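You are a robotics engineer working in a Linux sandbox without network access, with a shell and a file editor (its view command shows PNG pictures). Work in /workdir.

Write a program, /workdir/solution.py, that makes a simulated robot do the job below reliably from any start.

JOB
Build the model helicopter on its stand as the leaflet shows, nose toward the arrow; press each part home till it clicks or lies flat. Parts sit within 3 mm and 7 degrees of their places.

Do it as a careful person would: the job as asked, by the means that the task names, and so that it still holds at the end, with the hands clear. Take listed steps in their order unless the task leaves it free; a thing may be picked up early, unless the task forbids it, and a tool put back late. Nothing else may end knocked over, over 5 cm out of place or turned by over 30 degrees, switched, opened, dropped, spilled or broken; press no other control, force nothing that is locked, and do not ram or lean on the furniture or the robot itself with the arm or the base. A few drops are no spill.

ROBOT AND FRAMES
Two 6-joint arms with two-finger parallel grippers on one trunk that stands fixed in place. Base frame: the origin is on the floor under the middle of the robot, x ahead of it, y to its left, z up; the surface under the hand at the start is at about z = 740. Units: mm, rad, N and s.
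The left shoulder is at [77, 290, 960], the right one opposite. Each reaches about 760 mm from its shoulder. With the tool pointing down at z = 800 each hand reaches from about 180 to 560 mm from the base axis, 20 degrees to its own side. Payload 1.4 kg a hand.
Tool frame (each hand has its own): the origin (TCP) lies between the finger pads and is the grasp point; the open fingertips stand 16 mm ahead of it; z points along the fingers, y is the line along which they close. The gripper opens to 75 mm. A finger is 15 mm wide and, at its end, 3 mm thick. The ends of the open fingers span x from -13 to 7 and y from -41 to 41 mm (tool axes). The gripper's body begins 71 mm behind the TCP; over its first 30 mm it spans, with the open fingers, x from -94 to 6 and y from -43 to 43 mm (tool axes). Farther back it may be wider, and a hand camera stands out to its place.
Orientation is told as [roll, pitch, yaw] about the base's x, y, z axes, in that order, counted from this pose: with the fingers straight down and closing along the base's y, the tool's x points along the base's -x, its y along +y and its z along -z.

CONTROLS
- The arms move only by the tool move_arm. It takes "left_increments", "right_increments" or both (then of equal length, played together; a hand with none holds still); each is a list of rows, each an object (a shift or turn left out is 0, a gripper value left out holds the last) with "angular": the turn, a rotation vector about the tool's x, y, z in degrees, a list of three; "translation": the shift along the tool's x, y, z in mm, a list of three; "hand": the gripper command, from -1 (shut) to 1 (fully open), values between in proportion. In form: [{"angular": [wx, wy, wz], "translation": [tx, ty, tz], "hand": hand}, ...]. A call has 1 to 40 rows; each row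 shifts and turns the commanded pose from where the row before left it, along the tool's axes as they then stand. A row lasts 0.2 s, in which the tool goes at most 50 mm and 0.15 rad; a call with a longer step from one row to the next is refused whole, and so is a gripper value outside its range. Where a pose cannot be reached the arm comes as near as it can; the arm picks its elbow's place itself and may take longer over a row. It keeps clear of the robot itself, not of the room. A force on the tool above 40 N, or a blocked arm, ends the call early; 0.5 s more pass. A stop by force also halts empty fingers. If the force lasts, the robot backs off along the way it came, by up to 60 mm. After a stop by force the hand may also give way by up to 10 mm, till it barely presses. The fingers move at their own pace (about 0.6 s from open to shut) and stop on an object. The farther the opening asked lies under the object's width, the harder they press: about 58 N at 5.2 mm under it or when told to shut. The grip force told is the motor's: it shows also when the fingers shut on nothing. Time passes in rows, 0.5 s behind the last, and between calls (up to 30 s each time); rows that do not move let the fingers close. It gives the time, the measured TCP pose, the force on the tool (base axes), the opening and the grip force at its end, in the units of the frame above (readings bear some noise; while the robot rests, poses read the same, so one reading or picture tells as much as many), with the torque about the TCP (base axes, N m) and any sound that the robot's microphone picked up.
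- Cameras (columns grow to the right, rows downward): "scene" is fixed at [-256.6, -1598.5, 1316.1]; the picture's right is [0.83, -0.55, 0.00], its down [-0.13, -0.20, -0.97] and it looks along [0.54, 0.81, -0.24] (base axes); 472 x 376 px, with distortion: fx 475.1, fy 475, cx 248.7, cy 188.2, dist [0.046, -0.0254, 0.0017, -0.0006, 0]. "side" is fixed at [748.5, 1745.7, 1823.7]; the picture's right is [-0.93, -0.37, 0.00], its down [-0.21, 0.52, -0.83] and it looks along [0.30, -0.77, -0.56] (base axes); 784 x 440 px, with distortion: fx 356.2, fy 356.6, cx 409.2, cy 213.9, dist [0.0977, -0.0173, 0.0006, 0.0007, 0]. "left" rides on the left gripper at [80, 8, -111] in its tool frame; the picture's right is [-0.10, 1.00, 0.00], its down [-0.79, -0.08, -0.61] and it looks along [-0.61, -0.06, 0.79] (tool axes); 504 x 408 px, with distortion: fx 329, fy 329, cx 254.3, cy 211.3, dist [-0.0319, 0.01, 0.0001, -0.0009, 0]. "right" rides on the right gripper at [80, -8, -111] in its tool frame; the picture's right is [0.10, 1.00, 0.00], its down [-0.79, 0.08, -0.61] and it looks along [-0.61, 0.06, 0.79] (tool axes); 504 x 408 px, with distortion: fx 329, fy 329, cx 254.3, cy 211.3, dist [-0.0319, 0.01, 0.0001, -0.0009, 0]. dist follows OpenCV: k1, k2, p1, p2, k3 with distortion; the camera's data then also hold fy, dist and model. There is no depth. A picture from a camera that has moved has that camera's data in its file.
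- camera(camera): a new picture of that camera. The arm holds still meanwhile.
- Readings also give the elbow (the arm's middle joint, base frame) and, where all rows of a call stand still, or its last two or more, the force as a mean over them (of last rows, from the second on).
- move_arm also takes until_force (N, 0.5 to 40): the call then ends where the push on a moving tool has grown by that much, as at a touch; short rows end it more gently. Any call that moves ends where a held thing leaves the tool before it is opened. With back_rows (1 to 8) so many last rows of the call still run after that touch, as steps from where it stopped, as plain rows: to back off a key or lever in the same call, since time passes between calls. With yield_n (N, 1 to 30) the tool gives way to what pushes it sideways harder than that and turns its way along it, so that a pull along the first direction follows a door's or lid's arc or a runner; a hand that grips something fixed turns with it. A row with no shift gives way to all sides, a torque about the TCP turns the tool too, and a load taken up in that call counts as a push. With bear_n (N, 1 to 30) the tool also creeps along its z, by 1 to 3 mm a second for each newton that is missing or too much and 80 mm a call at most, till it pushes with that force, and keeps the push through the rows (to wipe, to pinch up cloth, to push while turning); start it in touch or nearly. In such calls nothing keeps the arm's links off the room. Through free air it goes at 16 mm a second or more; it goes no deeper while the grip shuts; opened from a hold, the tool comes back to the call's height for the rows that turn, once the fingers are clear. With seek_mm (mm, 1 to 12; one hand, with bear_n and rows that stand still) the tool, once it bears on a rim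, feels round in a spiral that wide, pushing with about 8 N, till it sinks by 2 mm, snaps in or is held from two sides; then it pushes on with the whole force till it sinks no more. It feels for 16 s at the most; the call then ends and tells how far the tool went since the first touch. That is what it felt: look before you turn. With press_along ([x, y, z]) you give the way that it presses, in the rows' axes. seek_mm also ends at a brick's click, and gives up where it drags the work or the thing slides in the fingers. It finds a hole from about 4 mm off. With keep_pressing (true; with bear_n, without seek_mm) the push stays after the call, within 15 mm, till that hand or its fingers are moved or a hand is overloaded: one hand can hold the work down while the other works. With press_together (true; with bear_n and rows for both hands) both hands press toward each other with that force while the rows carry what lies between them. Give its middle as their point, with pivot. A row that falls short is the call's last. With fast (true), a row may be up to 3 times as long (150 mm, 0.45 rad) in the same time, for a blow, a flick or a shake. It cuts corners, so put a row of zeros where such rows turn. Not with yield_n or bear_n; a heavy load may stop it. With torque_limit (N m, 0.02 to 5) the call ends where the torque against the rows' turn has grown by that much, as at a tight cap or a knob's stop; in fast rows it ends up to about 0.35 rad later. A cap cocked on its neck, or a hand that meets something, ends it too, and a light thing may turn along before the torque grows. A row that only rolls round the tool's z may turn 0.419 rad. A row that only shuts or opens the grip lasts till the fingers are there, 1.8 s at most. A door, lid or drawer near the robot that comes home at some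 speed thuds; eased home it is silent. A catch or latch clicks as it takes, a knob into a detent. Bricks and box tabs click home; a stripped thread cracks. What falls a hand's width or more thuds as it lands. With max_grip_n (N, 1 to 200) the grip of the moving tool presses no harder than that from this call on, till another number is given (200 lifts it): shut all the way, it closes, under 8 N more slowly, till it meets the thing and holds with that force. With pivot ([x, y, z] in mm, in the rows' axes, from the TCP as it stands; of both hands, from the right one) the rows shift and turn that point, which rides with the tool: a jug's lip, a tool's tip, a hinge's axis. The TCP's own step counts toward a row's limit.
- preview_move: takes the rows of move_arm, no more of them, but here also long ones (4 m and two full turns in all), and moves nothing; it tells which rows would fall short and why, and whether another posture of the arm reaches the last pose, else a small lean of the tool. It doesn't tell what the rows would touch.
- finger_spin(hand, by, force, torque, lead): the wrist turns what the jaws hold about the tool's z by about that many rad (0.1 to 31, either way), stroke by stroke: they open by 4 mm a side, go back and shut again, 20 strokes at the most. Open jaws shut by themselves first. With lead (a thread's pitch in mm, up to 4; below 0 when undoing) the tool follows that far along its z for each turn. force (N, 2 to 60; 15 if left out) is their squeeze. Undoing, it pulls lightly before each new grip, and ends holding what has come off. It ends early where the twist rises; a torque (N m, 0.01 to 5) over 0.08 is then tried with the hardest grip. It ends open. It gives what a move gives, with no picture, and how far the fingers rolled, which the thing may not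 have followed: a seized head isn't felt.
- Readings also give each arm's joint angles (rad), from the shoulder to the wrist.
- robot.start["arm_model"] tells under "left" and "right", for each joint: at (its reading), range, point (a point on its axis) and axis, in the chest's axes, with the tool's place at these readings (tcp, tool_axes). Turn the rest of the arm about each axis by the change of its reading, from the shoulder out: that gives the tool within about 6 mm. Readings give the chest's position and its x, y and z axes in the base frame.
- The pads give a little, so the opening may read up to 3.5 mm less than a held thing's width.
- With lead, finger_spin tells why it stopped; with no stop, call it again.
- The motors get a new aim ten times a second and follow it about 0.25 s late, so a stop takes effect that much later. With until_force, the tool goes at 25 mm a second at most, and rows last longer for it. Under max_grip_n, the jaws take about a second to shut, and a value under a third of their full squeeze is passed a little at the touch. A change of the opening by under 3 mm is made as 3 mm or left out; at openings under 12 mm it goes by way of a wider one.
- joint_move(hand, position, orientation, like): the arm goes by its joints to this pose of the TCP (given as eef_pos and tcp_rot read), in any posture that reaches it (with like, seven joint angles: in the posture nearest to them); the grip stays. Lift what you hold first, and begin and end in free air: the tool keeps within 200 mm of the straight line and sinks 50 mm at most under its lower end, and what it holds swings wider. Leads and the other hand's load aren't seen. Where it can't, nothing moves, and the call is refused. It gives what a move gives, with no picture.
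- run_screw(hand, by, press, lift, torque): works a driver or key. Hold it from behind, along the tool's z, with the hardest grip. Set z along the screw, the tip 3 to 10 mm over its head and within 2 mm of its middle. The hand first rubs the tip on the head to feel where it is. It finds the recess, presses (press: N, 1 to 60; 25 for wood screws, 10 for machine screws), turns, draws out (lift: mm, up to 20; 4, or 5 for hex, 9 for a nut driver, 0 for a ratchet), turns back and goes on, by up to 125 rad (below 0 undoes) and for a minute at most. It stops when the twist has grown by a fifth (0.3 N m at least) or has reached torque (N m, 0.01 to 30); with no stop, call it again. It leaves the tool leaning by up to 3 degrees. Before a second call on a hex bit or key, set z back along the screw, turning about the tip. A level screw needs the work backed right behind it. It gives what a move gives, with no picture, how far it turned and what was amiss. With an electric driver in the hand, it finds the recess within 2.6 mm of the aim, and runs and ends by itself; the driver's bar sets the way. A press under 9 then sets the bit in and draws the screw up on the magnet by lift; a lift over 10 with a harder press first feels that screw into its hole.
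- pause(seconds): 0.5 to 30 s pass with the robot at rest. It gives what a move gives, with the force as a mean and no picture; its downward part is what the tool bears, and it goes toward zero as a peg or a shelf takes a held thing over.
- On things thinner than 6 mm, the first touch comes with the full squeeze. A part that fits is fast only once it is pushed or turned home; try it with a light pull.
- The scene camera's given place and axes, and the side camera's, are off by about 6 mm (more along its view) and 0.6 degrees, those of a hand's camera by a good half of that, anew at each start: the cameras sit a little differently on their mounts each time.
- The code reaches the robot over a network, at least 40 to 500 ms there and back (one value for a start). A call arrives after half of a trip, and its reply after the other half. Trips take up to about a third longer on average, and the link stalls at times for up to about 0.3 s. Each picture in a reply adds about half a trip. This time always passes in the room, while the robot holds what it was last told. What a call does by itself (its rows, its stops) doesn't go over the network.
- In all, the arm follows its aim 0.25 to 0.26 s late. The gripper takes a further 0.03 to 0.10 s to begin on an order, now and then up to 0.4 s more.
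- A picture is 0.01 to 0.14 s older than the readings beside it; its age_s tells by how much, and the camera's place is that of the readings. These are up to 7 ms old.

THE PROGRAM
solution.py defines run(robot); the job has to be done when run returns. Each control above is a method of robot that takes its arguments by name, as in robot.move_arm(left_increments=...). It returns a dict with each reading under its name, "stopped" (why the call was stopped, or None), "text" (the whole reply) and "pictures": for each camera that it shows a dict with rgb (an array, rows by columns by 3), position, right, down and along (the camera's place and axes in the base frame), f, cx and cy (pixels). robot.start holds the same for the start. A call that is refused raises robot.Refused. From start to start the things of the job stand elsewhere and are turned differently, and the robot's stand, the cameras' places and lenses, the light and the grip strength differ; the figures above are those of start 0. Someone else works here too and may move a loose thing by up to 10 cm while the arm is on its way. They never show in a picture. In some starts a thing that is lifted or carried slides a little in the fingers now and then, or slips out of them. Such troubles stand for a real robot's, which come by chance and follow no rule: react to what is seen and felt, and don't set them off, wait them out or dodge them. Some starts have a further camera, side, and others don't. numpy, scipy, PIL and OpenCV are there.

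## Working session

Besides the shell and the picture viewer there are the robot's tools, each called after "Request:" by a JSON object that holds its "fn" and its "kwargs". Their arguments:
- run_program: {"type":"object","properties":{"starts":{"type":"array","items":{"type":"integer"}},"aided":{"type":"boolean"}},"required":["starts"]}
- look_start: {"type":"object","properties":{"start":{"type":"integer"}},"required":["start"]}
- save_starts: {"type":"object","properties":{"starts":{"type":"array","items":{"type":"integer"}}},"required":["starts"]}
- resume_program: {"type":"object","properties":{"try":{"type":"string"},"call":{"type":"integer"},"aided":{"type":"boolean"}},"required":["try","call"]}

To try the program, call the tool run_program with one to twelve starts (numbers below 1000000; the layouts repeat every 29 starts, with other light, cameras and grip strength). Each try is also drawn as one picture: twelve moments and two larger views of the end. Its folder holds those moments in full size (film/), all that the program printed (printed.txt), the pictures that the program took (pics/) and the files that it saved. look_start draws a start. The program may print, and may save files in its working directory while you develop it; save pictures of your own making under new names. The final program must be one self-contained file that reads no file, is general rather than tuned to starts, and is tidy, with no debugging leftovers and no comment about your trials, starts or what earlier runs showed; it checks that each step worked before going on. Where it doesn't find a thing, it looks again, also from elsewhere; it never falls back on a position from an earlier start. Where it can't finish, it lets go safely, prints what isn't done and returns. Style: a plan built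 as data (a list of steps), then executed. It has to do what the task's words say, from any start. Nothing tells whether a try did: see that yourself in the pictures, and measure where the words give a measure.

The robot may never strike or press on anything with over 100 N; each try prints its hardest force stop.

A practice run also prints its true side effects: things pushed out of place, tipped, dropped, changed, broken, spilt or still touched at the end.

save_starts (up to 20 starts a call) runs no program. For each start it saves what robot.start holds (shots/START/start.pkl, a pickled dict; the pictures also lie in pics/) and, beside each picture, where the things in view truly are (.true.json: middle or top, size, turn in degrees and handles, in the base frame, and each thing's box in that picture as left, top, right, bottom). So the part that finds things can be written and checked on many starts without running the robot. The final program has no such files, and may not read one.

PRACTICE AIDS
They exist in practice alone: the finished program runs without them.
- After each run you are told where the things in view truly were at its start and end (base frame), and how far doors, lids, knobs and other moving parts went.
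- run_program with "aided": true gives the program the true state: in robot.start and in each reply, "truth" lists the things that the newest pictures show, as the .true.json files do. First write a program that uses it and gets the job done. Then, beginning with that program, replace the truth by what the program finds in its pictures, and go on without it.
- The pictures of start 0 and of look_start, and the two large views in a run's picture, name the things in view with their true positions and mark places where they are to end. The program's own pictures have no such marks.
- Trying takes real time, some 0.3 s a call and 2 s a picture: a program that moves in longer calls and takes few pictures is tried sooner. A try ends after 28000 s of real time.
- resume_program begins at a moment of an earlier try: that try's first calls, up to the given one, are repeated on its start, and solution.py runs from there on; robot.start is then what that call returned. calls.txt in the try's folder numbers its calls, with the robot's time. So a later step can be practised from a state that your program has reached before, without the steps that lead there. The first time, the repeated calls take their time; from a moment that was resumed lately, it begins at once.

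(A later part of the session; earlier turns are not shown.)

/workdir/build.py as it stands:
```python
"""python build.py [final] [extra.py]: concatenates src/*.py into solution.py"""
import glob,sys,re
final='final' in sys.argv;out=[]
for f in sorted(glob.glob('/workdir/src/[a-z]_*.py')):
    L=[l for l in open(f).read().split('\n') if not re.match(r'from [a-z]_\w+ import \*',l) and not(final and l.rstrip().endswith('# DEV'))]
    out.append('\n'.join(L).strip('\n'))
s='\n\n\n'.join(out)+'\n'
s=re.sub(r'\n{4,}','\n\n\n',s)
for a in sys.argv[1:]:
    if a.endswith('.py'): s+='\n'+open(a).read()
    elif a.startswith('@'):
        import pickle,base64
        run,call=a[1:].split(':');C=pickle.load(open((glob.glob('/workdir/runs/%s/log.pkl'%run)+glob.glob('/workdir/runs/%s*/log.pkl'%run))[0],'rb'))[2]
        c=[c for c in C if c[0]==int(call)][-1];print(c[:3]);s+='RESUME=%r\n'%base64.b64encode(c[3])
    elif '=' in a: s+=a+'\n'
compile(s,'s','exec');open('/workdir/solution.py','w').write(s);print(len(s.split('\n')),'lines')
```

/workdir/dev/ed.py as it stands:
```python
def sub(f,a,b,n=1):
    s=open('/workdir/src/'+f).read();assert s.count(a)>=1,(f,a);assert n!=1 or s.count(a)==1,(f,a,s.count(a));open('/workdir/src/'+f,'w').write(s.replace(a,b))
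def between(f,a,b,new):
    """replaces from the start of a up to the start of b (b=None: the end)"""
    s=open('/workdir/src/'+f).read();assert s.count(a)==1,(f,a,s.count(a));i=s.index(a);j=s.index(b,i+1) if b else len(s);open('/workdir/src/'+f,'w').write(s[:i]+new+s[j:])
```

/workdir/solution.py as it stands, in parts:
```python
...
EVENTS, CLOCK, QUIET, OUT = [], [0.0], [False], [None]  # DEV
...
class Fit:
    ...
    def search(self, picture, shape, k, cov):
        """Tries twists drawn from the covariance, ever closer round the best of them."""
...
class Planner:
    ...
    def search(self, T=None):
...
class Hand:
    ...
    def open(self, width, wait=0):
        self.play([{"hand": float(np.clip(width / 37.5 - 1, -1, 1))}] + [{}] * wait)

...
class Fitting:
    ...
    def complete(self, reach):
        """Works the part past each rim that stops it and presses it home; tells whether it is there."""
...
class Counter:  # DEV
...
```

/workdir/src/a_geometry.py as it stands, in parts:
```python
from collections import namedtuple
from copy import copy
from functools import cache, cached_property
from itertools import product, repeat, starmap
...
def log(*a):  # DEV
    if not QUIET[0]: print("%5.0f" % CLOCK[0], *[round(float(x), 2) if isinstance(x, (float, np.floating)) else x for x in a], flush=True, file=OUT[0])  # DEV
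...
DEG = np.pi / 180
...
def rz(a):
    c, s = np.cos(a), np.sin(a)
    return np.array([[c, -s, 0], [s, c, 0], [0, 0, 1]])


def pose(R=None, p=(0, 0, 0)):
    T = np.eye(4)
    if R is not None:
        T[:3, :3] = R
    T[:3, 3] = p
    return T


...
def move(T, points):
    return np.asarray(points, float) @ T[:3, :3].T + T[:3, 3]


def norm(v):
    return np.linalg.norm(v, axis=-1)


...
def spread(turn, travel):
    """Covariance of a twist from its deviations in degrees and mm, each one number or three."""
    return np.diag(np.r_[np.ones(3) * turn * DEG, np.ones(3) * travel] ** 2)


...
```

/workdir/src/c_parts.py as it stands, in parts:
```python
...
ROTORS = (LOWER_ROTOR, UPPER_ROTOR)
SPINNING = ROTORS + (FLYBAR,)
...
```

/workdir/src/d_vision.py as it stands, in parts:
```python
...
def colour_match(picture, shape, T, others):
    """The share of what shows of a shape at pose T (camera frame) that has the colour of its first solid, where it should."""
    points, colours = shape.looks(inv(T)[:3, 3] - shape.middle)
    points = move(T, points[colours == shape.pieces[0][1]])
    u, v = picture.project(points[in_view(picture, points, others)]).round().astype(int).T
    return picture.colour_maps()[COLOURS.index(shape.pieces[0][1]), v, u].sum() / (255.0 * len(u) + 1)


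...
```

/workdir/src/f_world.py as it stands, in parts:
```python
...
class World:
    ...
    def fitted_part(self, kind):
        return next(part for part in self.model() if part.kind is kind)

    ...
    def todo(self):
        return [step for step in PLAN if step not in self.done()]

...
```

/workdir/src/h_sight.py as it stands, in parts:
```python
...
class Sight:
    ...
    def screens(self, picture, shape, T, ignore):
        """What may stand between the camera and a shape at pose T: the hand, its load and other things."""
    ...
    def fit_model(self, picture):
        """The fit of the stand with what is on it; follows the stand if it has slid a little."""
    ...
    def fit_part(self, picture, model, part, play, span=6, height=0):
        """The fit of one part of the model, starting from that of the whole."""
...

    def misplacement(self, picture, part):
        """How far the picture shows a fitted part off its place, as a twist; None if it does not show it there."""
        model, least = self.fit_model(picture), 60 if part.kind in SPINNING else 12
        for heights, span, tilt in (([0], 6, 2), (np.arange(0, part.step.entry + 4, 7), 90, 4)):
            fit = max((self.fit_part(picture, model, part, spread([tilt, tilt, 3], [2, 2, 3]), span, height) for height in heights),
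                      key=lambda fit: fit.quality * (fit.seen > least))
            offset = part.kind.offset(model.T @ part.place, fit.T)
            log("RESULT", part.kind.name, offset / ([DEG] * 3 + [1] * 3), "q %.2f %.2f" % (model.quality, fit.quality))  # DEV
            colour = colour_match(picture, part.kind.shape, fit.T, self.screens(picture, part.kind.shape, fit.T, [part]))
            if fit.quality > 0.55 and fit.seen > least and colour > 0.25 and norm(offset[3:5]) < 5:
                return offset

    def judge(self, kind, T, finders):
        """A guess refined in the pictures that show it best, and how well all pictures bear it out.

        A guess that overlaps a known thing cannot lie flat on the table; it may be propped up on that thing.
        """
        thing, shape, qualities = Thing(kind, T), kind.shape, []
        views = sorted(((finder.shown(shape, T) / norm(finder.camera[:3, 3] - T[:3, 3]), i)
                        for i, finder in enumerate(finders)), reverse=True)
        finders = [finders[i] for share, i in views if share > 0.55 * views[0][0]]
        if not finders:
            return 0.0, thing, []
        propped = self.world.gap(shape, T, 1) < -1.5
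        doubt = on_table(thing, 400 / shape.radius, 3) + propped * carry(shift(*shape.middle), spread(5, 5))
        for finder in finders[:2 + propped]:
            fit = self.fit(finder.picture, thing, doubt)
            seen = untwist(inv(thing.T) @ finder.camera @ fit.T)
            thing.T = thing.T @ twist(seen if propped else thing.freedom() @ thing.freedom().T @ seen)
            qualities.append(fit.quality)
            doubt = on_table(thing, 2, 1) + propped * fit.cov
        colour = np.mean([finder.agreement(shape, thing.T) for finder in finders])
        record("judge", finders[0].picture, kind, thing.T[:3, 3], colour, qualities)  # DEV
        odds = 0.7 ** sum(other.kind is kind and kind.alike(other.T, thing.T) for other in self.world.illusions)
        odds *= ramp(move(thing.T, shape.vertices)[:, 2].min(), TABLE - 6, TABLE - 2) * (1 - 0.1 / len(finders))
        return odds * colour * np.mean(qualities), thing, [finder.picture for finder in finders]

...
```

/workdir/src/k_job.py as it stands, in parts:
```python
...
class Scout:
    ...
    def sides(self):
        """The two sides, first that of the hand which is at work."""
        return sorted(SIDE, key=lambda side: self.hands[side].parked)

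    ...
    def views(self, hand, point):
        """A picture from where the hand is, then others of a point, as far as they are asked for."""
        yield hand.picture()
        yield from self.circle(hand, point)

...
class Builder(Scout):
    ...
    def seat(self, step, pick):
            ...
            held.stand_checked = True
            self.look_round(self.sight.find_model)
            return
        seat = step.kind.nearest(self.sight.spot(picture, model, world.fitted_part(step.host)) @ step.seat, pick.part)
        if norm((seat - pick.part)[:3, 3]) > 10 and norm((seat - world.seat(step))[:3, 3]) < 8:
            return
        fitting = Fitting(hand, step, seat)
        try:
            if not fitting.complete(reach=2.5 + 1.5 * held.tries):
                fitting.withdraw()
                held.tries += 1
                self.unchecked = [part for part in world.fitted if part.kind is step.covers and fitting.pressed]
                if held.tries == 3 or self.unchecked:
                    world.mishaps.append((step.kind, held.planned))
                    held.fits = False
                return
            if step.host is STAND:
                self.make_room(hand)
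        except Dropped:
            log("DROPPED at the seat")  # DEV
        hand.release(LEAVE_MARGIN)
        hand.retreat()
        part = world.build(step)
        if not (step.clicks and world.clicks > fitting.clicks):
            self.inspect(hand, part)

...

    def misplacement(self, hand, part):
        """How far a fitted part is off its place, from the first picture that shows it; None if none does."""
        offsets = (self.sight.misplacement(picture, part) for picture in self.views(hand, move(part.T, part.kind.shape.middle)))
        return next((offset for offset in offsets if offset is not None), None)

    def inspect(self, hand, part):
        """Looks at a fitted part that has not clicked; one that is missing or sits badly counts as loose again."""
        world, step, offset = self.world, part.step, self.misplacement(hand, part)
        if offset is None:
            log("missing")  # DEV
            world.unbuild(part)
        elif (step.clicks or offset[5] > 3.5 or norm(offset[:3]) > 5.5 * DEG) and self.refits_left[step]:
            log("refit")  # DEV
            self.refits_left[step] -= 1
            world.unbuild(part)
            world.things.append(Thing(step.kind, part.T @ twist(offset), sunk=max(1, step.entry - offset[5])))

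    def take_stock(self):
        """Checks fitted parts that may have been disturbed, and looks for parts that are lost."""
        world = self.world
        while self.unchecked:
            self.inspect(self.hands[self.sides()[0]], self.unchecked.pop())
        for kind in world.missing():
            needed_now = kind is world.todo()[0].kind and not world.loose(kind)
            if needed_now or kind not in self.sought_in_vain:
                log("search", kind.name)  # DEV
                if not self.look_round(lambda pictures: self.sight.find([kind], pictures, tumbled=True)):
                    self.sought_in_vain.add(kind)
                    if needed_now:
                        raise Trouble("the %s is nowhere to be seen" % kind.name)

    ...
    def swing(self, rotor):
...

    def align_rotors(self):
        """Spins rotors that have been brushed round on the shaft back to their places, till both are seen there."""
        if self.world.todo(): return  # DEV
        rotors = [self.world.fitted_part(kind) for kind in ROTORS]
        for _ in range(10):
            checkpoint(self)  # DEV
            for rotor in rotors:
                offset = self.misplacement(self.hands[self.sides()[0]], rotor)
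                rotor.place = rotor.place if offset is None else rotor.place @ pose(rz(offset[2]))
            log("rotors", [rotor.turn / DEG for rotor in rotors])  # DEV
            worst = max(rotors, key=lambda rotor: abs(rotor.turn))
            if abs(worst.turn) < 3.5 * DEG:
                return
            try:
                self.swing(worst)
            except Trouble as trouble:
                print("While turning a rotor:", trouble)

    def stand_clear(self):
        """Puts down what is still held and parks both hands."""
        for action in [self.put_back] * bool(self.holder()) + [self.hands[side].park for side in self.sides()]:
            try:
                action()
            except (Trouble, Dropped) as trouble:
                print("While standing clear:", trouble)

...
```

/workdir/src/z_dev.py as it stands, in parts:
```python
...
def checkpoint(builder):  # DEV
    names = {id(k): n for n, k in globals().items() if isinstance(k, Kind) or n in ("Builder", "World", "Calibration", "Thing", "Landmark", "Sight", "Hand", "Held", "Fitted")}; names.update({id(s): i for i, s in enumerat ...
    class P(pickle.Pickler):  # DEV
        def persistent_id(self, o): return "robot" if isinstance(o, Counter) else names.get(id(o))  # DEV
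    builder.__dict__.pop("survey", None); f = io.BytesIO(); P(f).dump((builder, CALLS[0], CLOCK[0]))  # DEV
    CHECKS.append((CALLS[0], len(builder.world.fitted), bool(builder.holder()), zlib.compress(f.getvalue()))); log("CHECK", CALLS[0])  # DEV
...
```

```bash
cd /workdir && grep -v "locate" runs/039_start46/log.txt | cut -c1-200 | tail -42; echo; grep -v "locate" runs/040_start34/log.txt | cut -c1-200 | tail -36
```

```text
 1681    held q 0.45 0.46 142 [ 0.9 -1.9  0.3 -1.3 -0.   3. ]
 1681    model [-0.1 -0.   0.1 -1.9 -1.5  0.1] q 0.55 545
 1690 land [-0.2  0.1  0.1] [-0.7 -0.5  3.9] h 4.08 F [1.  1.2 0.7]
 1691 low [-0.1  0.1  0. ] [-0.9 -0.   2.8] h 3.47 F [1.4 1.5 2.7]
 1694 slide [-0.1  0.3  0.1] [-1.  -0.5  1.5] h 3.16 F [ 0.  -0.3  6.6]
 1696 press 8 [0.  0.4 0.1] [-0.8 -0.8  1.4] h 3.21 F [-1.5 -1.1  7.2]
 1699    > heard: snap
 1699 press 13 [-0.4  0.7  0.2] [-2.1 -1.  -0.9] h 2.23 F [-0.9 -1.  12.5]
 1702 relaxed [-0.   0.5  0.2] [-1.1 -0.7  1.5] h 1.71 F [-0.6 -1.   0.8]
 1706 CHECK 840
 1706    model [-0.1 -0.   0.1 -1.9 -0.9  0. ] q 0.65 387
 1706 RESULT lower rotor [ -0.4   1.7 -17.5  -0.5  -1.    2.3] q 0.65 0.82
 1706    model [-0.1 -0.   0.3 -1.8 -0.8  0. ] q 0.67 407
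 1706 RESULT upper rotor [0.1 0.  0.5 1.3 0.7 3.4] q 0.67 0.76
 1706 rotors [np.float64(-17.47380492301716), np.float64(0.45757546810870164)]
 1706 == swing lower rotor -17.47 0.0
 1729    model [-0.   0.  -0.1 -0.5 -1.8 -0. ] q 0.73 517
 1740 down [-0.4 -1.1 -0.9] None [-1.   0.6 -0.1]
 1748 swung [ 0.3 -0.6  1.2] [ 1.  -1.8 -0.1]
 1752 CHECK 860
 1752    model [-0.1  0.1 -0.2 -0.3 -1.5  0.3] q 0.6 345
 1752 RESULT lower rotor [-1.5 -0.3  0.1 -2.5 -1.   3.3] q 0.60 0.95
 1752    model [-0.1  0.1 -0.2 -0.3 -1.5  0.3] q 0.59 348
 1752 RESULT upper rotor [-0. -0.  0.  0.  0.  0.] q 0.59 0.00
 1752 RESULT upper rotor [-9.2  8.2 85.3  0.9 -0.9 -5.8] q 0.59 0.62
 1761    model [-0.1 -0.   0.2 -1.4 -2.3 -0.2] q 0.57 780
 1761 RESULT upper rotor [ 1.8 -0.9 17.7  0.9 -0.3  3.3] q 0.57 0.77
 1761 rotors [np.float64(0.08554413912283697), np.float64(18.20073836471512)]
 1761 == swing upper rotor 18.2 0.0
 1768    model [ 0.2 -0.   0.  -0.6 -1.4  0. ] q 0.69 905
 1776 down [-0.2 -0.4  1. ] None [ 0.4 -0.4 -0.1]
 1783 swung [1.  0.6 0.3] [-1.1  0.5 -0.5]
 1788 CHECK 877
 1788    model [ 0.  -0.   0.1 -1.4 -2.7  0. ] q 0.72 1097
 1788 stand moved
 1788 RESULT lower rotor [ 0.3  0.3 -0.6  0.3  0.2  0.3] q 0.72 0.79
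 1788 RESULT lower rotor [  5.2   2.5 -83.5  -1.1  -1.   46.9] q 0.72 0.85
 1799    model [ 0.1 -0.1  0.2  0.6  1.1  0. ] q 0.73 1008
 1799 RESULT lower rotor [ 0.2  0.6 -0.5 -0.1  0.1  3.4] q 0.73 0.87
 1799    model [ 0.1 -0.1  0.2  0.7  1.1  0. ] q 0.73 1011
 1799 RESULT upper rotor [ 0.8  1.1  2.2 -0.6 -0.6  3.4] q 0.73 0.77
 1799 rotors [np.float64(-0.38546362261093764), np.float64(2.2265438724151414)]

 1808 press 8 [-0.4 -0.4  0.6] [ 0.6 -1.3 -0.3] h 1.77 F [-0.2 -0.1  8.1]
 1810    > heard: snap
 1810 press 13 [-0.7 -0.5  0.5] [ 0.3 -2.5 -2. ] h 1.42 F [-0.2 -0.3 13.8]
 1813 relaxed [-0.4  0.3  0.8] [ 0.9 -0.5  0.9] h 1.3 F [ 1.9 -0.2  1.7]
 1817 CHECK 933
 1817    model [-0.  -0.   0.4 -0.3 -0.   0. ] q 0.7 836
 1817 RESULT lower rotor [-1.2  1.7 -7.7 -0.7 -0.7  2.8] q 0.70 0.81
 1817    model [-0.1 -0.   0.4 -0.3 -0.1  0. ] q 0.72 826
 1817 RESULT upper rotor [ 0.7 -2.7 -0.5 -0.2  0.   1.1] q 0.72 0.77
 1817 rotors [np.float64(-7.709864446141461), np.float64(-0.4505848100704236)]
 1817 == swing lower rotor -7.71 0.07
 1824    model [-0.   0.1  0.3 -1.4 -0.1  0. ] q 0.76 1157
 1833 down [-0.4  0.1  0.6] None [-1.5 -1.4 -0. ]
 1838 swung [ 0.6 -0.2  1.8] [ 1.6  1.1 -0.2]
 1842 CHECK 949
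 1842    model [-0.   0.   0.2 -1.7 -0.4  0.1] q 0.76 1228
 1842 RESULT lower rotor [-0.2 -0.8 -0.9  1.6  0.1  2.5] q 0.76 0.74
 1842    model [-0.   0.   0.2 -1.7 -0.4  0.1] q 0.75 1238
 1842 RESULT upper rotor [ 0. -0. -0.  0.  0.  0.] q 0.75 0.00
 1842 RESULT upper rotor [-2.5  4.4 86.5  1.9  0.5 19.9] q 0.75 0.48
 1847    model [ 0.1 -0.1  0.7 -0.9 -0.1 -0.2] q 0.76 723
 1847 RESULT upper rotor [-0.  -0.1  6.8 -0.2 -0.1  1.1] q 0.76 0.89
 1847 rotors [np.float64(-0.9235337928957698), np.float64(6.360877683403882)]
 1847 == swing upper rotor 6.36 0.26
 1854    model [ 0.1  0.   0.5  0.4  0.7 -0.2] q 0.75 293
 1863 down [ 0.3 -0.7 -0.3] None [0.7 0.2 0.4]
 1867 swung [0.1 0.1 1.1] [ 1.4 -0.1  0.1]
 1871 CHECK 967
 1871    model [ 0.1 -0.   0.7  0.6  0.6 -0.1] q 0.79 277
 1871 RESULT lower rotor [ 0. -0.  0.  0.  0.  0.] q 0.79 0.00
 1871 RESULT lower rotor [  1.2  -0.7 -84.5   0.5  -0.4  35.9] q 0.79 0.89
 1883    model [ 0.   0.   0.7  0.2  0.2 -0.2] q 0.77 1151
 1883 RESULT lower rotor [-2.3 -0.6 -0.1  0.   0.   0.6] q 0.77 0.76
 1883    model [ 0.   0.   0.7  0.2  0.2 -0.2] q 0.77 1151
 1883 RESULT upper rotor [-0.8  0.1  0.4 -0.5 -0.1  0.8] q 0.77 0.81
 1883 rotors [np.float64(-1.0198079862525429), np.float64(0.37422023402174964)]
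```

```bash
cd /workdir && python - <<'E'
import sys; sys.path.insert(0,'dev')
from ed import *
between('h_sight.py','    def misplacement(self, picture, part):','    def judge(','''    def misplacement(self, picture, part, rise):
        """How far the picture shows a fitted part off its place, up to some height, as a twist; None if it does not show it."""
        model, least = self.fit_model(picture), 60 if part.kind in SPINNING else 12
        for heights, span, tilt in (([0], 6, 2), (np.arange(0, rise + 4, 7), 90, 4)):
            fit = max((self.fit_part(picture, model, part, spread([tilt, tilt, 3], [2, 2, 3]), span, height) for height in heights),
                      key=lambda fit: fit.quality * (fit.seen > least))
            offset = part.kind.offset(model.T @ part.place, fit.T)
            log("RESULT", part.kind.name, offset / ([DEG] * 3 + [1] * 3), "q %.2f %.2f" % (model.quality, fit.quality), int(fit.seen))  # DEV
            if fit.seen <= least:
                return None
            colour = colour_match(picture, part.kind.shape, fit.T, self.screens(picture, part.kind.shape, fit.T, [part]))
            if fit.quality > 0.55 and colour > 0.25 and norm(offset[3:5]) < 5:
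                return offset

''')
between('k_job.py','    def misplacement(self, hand, part):','        if offset is None:','''    def misplacement(self, part, rise):
        """How far a fitted part is off its place, up to some height, by the first picture that shows it; None if none does."""
        pictures = self.views(self.hands[self.sides()[0]], move(part.T, part.kind.shape.middle))
        offsets = (self.sight.misplacement(picture, part, rise) for picture in pictures)
        return next((offset for offset in offsets if offset is not None), None)

    def inspect(self, part):
        """Looks at a fitted part that has not clicked; one that is missing or sits badly counts as loose again."""
        world, step, offset = self.world, part.step, self.misplacement(part, part.step.entry)
''')
sub('k_job.py','self.inspect(hand, part)','self.inspect(part)')
sub('k_job.py','self.inspect(self.hands[self.sides()[0]], self.unchecked.pop())','self.inspect(self.unchecked.pop())')
between('k_job.py','    def align_rotors(self):','    def stand_clear','''    def align_rotors(self):
        """Spins rotors that have been brushed round on the shaft back to their places; the lower one takes the upper along."""
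        if self.world.todo(): return  # DEV
        rotors = [self.world.fitted_part(kind) for kind in ROTORS]
        for _ in range(10):
            checkpoint(self)  # DEV
            for rotor in rotors:
                offset = self.misplacement(rotor, 0)
                rotor.place = rotor.place if offset is None else rotor.place @ pose(rz(offset[2]))
            log("rotors", np.array([rotor.turn / DEG for rotor in rotors]))  # DEV
            astray = [rotor for rotor in rotors if abs(rotor.turn) > 3.5 * DEG]
            if not astray:
                return
            try:
                self.swing(astray[0])
            except Trouble as trouble:
                print("While turning a rotor:", trouble)

''')
E
python build.py @038_start56:688 STEPS=0; python dev/sm.py 038_start56 | tail -12 | cut -c1-250
```

```text
(688, 10, False)
2501 lines
1085/545 tail boom r+56/t55w5 r+10w15 r+10w15:
1110/560 tail boom r+10w15 r+10w15: q0.71
1132/571 tail boom r+9w15: |9 L8 s2 SNAP P18 h0.3 R[0.4 -0.9 -0.1 1.7 0.5 2.8] q 0.69 0.65
1179/600 swashplate r+0w24 r+0w24: q0.43
1205/614 swashplate r+0w22: |61 s1 P8 h0.8 R[1.4 1 0 0.1 -0.7 -0.9] q 0.58 0.87
1255/654 lower rotor l-59/t-59s23w1 l-59/t-59s24w1 r+4w17 r+4w17: {route cost 6.06 0.51} q0.68
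1300/668 lower rotor l-59/t-59s24w0 r+4w17 r+4w17: {route cost 26.93 0.58}
1333/684 lower rotor r+10w17 r+10w17: {route cost 15.19 0.83} {> left hand OOR: row 6 (row 6: the arm can't take that pose from this posture; short by 21} {route cost 4.59 0.81} {> left hand OOR: row 2 (row 2: joint 4 at its end (1 is at the shoulder
1354/688 lower rotor r+10w17 r+10w17: {route cost 4.59 0.74} {> left hand OOR: row 1 (row 1: joint 4 at its end (1 is at the shoulder); short by 10.0 mm} {route cost 4.59 0.74} {> left hand OOR: row 1 (row 1: joint 4 at its end (1 is at the shoulder)
1365/691 lower rotor r+10w17 r+10w17: {route cost 4.42 0.74} {> left hand OOR: row 1 (row 1: joint 4 at its end (1 is at the shoulder); short by 15.0 mm} {route cost 4.42 0.74} {> left hand OOR: row 1 (row 1: joint 4 at its end (1 is at the shoulder)
1376/694 lower rotor r+10w17 r+10w17: {route cost 3.7 0.5} {> left hand OOR: row 1 (row 1: joint 4 at its end (1 is at the shoulder); short by 15.0 mm} {route cost 3.7 0.5} {> left hand OOR: row 1 (row 1: joint 4 at its end (1 is at the shoulder); sh
1384/697 lower rotor r+10w17 r+10w17: {route cost 3.7 0.82} {> left hand OOR: row 1 (row 1: joint 4 at its end (1 is at the shoulder); short by 14.0 mm} {route cost 3.7 0.5} {> left hand OOR: row 1 (row 1: joint 4 at its end (1 is at the shoulder); s
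```

```bash
cd /workdir && python build.py @038_start56:688 STEPS=11
```

```text
(688, 10, False)
2501 lines
```

Request:
{"fn": "resume_program", "kwargs": {"try": "038_start56", "call": 688, "aided": true}}

```text
start 56: the program ran to its end; ended at 1441 s after 55 calls; force stops 0; side effects: none; picture: runs/041_start56/film.png
truly, at the start (base frame, mm): building stand middle [396.0, -79.0, 749.0], turned -180.0 degrees; flight battery middle [546.0, 75.0, 749.0], turned -11.0 degrees; swashplate middle [486.0, -325.0, 746.0], turned -85.0 degrees; lower rotor middle [677.0, -25.0, 747.0], turned -90.0 degrees; rotor spacer middle [549.0, -151.0, 749.0], turned 104.0 degrees; upper rotor middle [696.0, -346.0, 747.0], turned -93.0 degrees; landing gear middle [370.0, 83.0, 757.0], turned 174.0 degrees; helicopter frame middle [620.0, 37.0, 758.0], turned -87.0 degrees; motor middle [605.0, -338.0, 749.0], turned 129.0 degrees; motor middle [499.0, -441.0, 749.0], turned -80.0 degrees; main shaft middle [358.0, -269.0, 756.0], turned -54.0 degrees; receiver middle [443.0, -306.0, 749.0], turned 40.0 degrees; tail boom middle [501.0, -206.0, 757.0], turned -174.0 degrees; canopy middle [546.0, 320.0, 761.0], turned 127.0 degrees; flybar middle [609.0, -220.0, 749.0], turned -101.0 degrees; dust cover middle [315.0, -900.0, 779.0], turned -90.0 degrees
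truly, at the end (base frame, mm): building stand middle [399.0, -79.0, 749.0], turned -179.0 degrees; flight battery middle [472.0, -77.0, 797.0], turned 0.0 degrees; swashplate middle [399.0, -79.0, 838.0], turned 24.0 degrees; lower rotor middle [399.0, -79.0, 851.0], turned -117.0 degrees; rotor spacer middle [549.0, -151.0, 749.0], turned 104.0 degrees; upper rotor middle [696.0, -346.0, 747.0], turned -93.0 degrees; landing gear middle [399.0, -79.0, 769.0], turned -178.0 degrees; helicopter frame middle [404.0, -79.0, 798.0], turned -178.0 degrees; motor middle [428.0, -78.0, 806.0], turned -89.0 degrees; motor middle [370.0, -80.0, 806.0], turned -89.0 degrees; main shaft middle [399.0, -79.0, 846.0], turned 154.0 degrees; receiver middle [339.0, -81.0, 797.0], turned 1.0 degrees; tail boom middle [254.0, -83.0, 813.0], turned -178.0 degrees; canopy middle [490.0, -77.0, 810.0], turned -179.0 degrees; flybar middle [609.0, -220.0, 749.0], turned -101.0 degrees
Not done: fit the spacer; fit the upper rotor; fit the flybar
139 MB, cpu 8, time 1441, calls 743, pictures 6
```

```bash
cd /workdir && head -12 runs/041_start56/log.txt | cut -c1-200; cat dev/plantest.py | head -50; python build.py final && python - <<'E'
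s=open('/workdir/solution.py').read().split('\n')
print(max(len(l) for l in s), sum(len(l)>125 for l in s), sum(len(l)>120 for l in s))
import re
print([l for l in s if re.search(r'\blog\(|record\(|DEV|CLOCK|checkpoint|pickle',l)])
E
python -m pyflakes solution.py 2>&1 | head; python build.py
```

```text
 1354 CHECK 688
 1354 == lower rotor r+10w17 r+10w17
 1354 route cost 4.59 0.9
 1358    > left hand OOR: row 1 (row 1: joint 4 at its end (1 is at the shoulder); short by 8.0 mm and 0.035 rad)
 1358 untangle
 1381 down [-0.2 -0.   0.1] None [-1.2 -1.5 -0.2]
 1382 shut [-0.  -0.4  0.1] width 16.7 17.6 [-0.3 -0.7  0.1]
 1382 grip [ 0.1  0.1 -0.2  0.2  0.   1. ] q 0.69 170 [(np.float64(0.69), 170), (np.float64(0.7), 171)]
 1384 CHECK 705
 1384 == lower rotor r+9w16
 1392    held q 0.64 0.78 175 [-0.3 -3.7  4.2 -0.8 -0.   2.1]
 1392    model [ 0.1 -0.1  0.1  1.4 -1.4 -0.3] q 0.66 938
import sys,json,glob,time
sys.path.insert(0,'/workdir/src')
from k_job import *
np.set_printoptions(precision=1,suppress=True,linewidth=220)
K={'building stand':STAND,'flight battery':BATTERY,'swashplate':SWASHPLATE,'lower rotor':LOWER_ROTOR,'upper rotor':UPPER_ROTOR,'rotor spacer':SPACER,'landing gear':GEAR,'helicopter frame':FRAME,'main shaft':SHAFT,'tail boom':TAIL,'shaft block':BLOCK,'motor':MOTOR,'receiver':RECEIVER,'canopy':CANOPY,'flybar':FLYBAR}
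def truth_pose(t,alt=0):
    k=K[t['name']];rest=k.rests[0][0]
    if k is TAIL and t['tilt']: rest=k.rests[1+alt][0]
    if k is SHAFT and not t['tilt']: rest=lifted(IN_BLOCK,TABLE)
    if k is MOTOR and not t['tilt']: rest=k.rests[1][0]
    T=placed(0,0,t['yaw']*DEG,rest);T[:2,3]+=np.array(t['centre'][:2])-move(T,k.shape.middle)[:2];return k,T
def layout(s):
    th={}
    for f in glob.glob(f'/workdir/shots/{s}/pics/*.true.json'):
        for t in json.load(open(f))['things']: th[t['name'],tuple(t['centre'])]=t
    w=World();w.things=[Thing(*truth_pose(t,s%2)) for t in th.values() if t['name'] in K]
    w.set_stand([t for t in w.things if t.kind is STAND][0]);return w
def lean(T): return '%+d'%(np.degrees(np.arccos(-T[2,2]))*(-1 if T[2,0]>0 else 1))+('/t%d'%np.degrees(np.arcsin(T[2,1])) if abs(T[2,1])>.05 else '')
def desc(p): return ' '.join('SW:'+a.side[0]+lean(a.tool)+'@%d'%norm((a.end-a.tool)[:3,3]) if isinstance(a,Push) else a.side[0]+lean(a.tool)+('s%d'%(a.skew/DEG) if a.skew else '')+('b' if not a.fits else '') for a in p)
def do(w,part,moves):
    w.things.remove(part);T=moves[0].after if isinstance(moves[0],Push) else moves[1].station.T
    w.things.append(Thing(part.kind,T))
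if __name__=='__main__':
  for s in (map(int,sys.argv[1:]) if sys.argv[1:] else range(29)):
    w=layout(s);out=[];t0=time.time();b=Builder.__new__(Builder);b.world=w;b.early_moves_left={st:4 for st in PLAN}
    for i,st in enumerate(PLAN):
        while (e:=min(b.early_moves(),key=lambda a:a[0],default=None)):
            e=(e[2],e[3],e[1]);b.early_moves_left[e[0]]-=1
            out.append('[%d:%s %.0f %s]'%(i,e[1].kind.name[:5],e[1].later,desc(e[2])));do(w,*e[1:])
        c=w.loose(st.kind)
        if c:
            (cost,p),part=min(((Planner(w,st,x).solve(),x) for x in c),key=lambda a:a[0][0])
            if cost>(12 if st.kind not in(MOTOR,SHAFT,TAIL) else 16): out.append('%s %.0f(%s)'%(st.kind.name[:5],cost,desc(p)))
            w.things.remove(part)
        else: out.append(st.kind.name[:5]+'?')
        w.build(st)
    print(s,'%ds'%(time.time()-t0),'; '.join(out),flush=True)
python3.13: No module named pyflakes
2499 linesTraceback (most recent call last):
  File "/workdir/build.py", line 16, in <module>
    compile(s,'s','exec');open('/workdir/solution.py','w').write(s);print(len(s.split('\n')),'lines')
    ~~~~~~~^^^^^^^^^^^^^^
  File "s", line 2221
    hand.release(LEAVE_MARGIN)
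    ^^^^
IndentationError: expected an indented block after 'except' statement on line 2220
```

```bash
cd /workdir && python - <<'E'
import sys; sys.path.insert(0,'dev')
from ed import *
sub('k_job.py','''        try:
            if not fitting.complete(''','''        with suppress(Dropped):
            if not fitting.complete(''')
sub('k_job.py','''        except Dropped:
            log("DROPPED at the seat")  # DEV
''','')
sub('a_geometry.py','from copy import copy\n','from contextlib import suppress\nfrom copy import copy\n')
E
cat > dev/lint.py <<'E'
"""undefined and unused names in solution.py"""
import ast,builtins,re,symtable,collections
s=open('/workdir/solution.py').read();L=s.split('\n')
top=symtable.symtable(s,'s','exec');G={x.get_name() for x in top.get_symbols() if x.is_assigned() or x.is_imported()}
def walk(t):
    for x in t.get_symbols():
        n=x.get_name()
        if x.is_global() and x.is_referenced() and n not in G and not hasattr(builtins,n): print('undefined',n,'in',t.get_name())
        if t.get_type()=='function' and x.is_local() and not x.is_referenced() and n not in('_','self') and not n.startswith('.') and not any(n in [y.get_name() for y in c.get_symbols()] for c in t.get_children()): print('unused local',n,'in',t.get_name())
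    for c in t.get_children(): walk(c)
walk(top)
words=collections.Counter(re.findall(r'\w+',s))
T=ast.parse(s)
print('unused:',[n for n in G if words[n]<2],[n.name for n in ast.walk(T) if isinstance(n,ast.FunctionDef) and words[n.name]<2],sorted({n.attr for n in ast.walk(T) if isinstance(n,ast.Attribute) and isinstance(n.ctx,ast.Store) and not any(isinstance(m,ast.Attribute) and isinstance(m.ctx,ast.Load) and m.attr==n.attr for m in ast.walk(T))}))
print('longest',max(map(len,L)),'over 125:',sum(len(l)>125 for l in L),'over 130:',sum(len(l)>130 for l in L))
print([l for l in L if re.search(r'\blog\(|record\(|DEV|CLOCK|checkpoint|pickle',l) and 'np.log' not in l])
E
python build.py final && python dev/lint.py; (OMP_NUM_THREADS=1 timeout 500 python dev/plantest.py 17 5 27 > v/p1.txt & OMP_NUM_THREADS=1 timeout 500 python dev/plantest.py 11 22 6 > v/p2.txt; wait); cat v/p1.txt v/p2.txt; python build.py
```

```text
2387 lines
unused local y0 in box
unused local y1 in box
unused local z0 in box
unused local z1 in box
unused local r in drum
unused local z0 in drum
unused local z1 in drum
unused local x in drum
unused local corners in plate
unused local thickness in plate
unused local weights in looks
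unused local dice in looks
unused local out in wrist_corners
unused local opening in both_fingers
unused local proud in skin
unused local c in skin
unused local s in skin
unused local pitch in rotor_solids
unused local outline in rotor_solids
unused local wide in __init__
unused local around in polish
unused local centre in polish
unused local points in body_cost
unused local kind in loose
unused local spare in after
unused local keep in after
unused local cost in __init__
unused local cost in __init__
unused local view in screens
unused local view in hidden
unused local near in find
unused local within in find
unused local tumbled in find
unused local rests in find
unused local odds in find
unused local inward in route
unused local place in cheaper
unused local robot in __init__
unused local s in overlook
unused local trouble in do
unused: ['run'] ['run'] []
longest 138 over 125: 32 over 130: 17
[]
17 79s [0:flyba 16 r+14 r+14 r-14 r-14]; lower 15(l+59/t59s24b l+59/t59s23b l-4 l-4); upper 17(r-59/t-59s24b r-52/t-52s31b l+10 l+10)
5 138s [0:flyba 17 r+0 r+0 r-14 r-14]; [1:motor 27 r+40s33 r+40 l+40 l-50]; lower 17(l-52/t52s31b l-59/t59s23b r+14 r+14); upper 19(r+45/t-45s38b r+59/t-59s24b r-10 r-10)
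27 46s lower 16(l+61/t59s24b l+61/t59s24b l-10 l-10); upper 15(r-59/t59s24b r-59/t59s23b r+4 r+4)
11 127s [0:tail  25 r+44/t-44b r-45/t45b r+19 r+19]; upper 16(r+59/t-59s23b r+52/t-52s31b l+4 l+4)
22 30s [0:flyba 15 r-29 r-29 l+10 l+10]; lower 15(l-59/t59s23b l-59/t59s23b r+14 r+14)
6 49s [0:lower 18 l+59/t59s24b l+59/t59s24b l+14 l+14]; upper 16(r+60/t-59s24b r+60/t-59s23b l-4 l-4)
2498 lines
```

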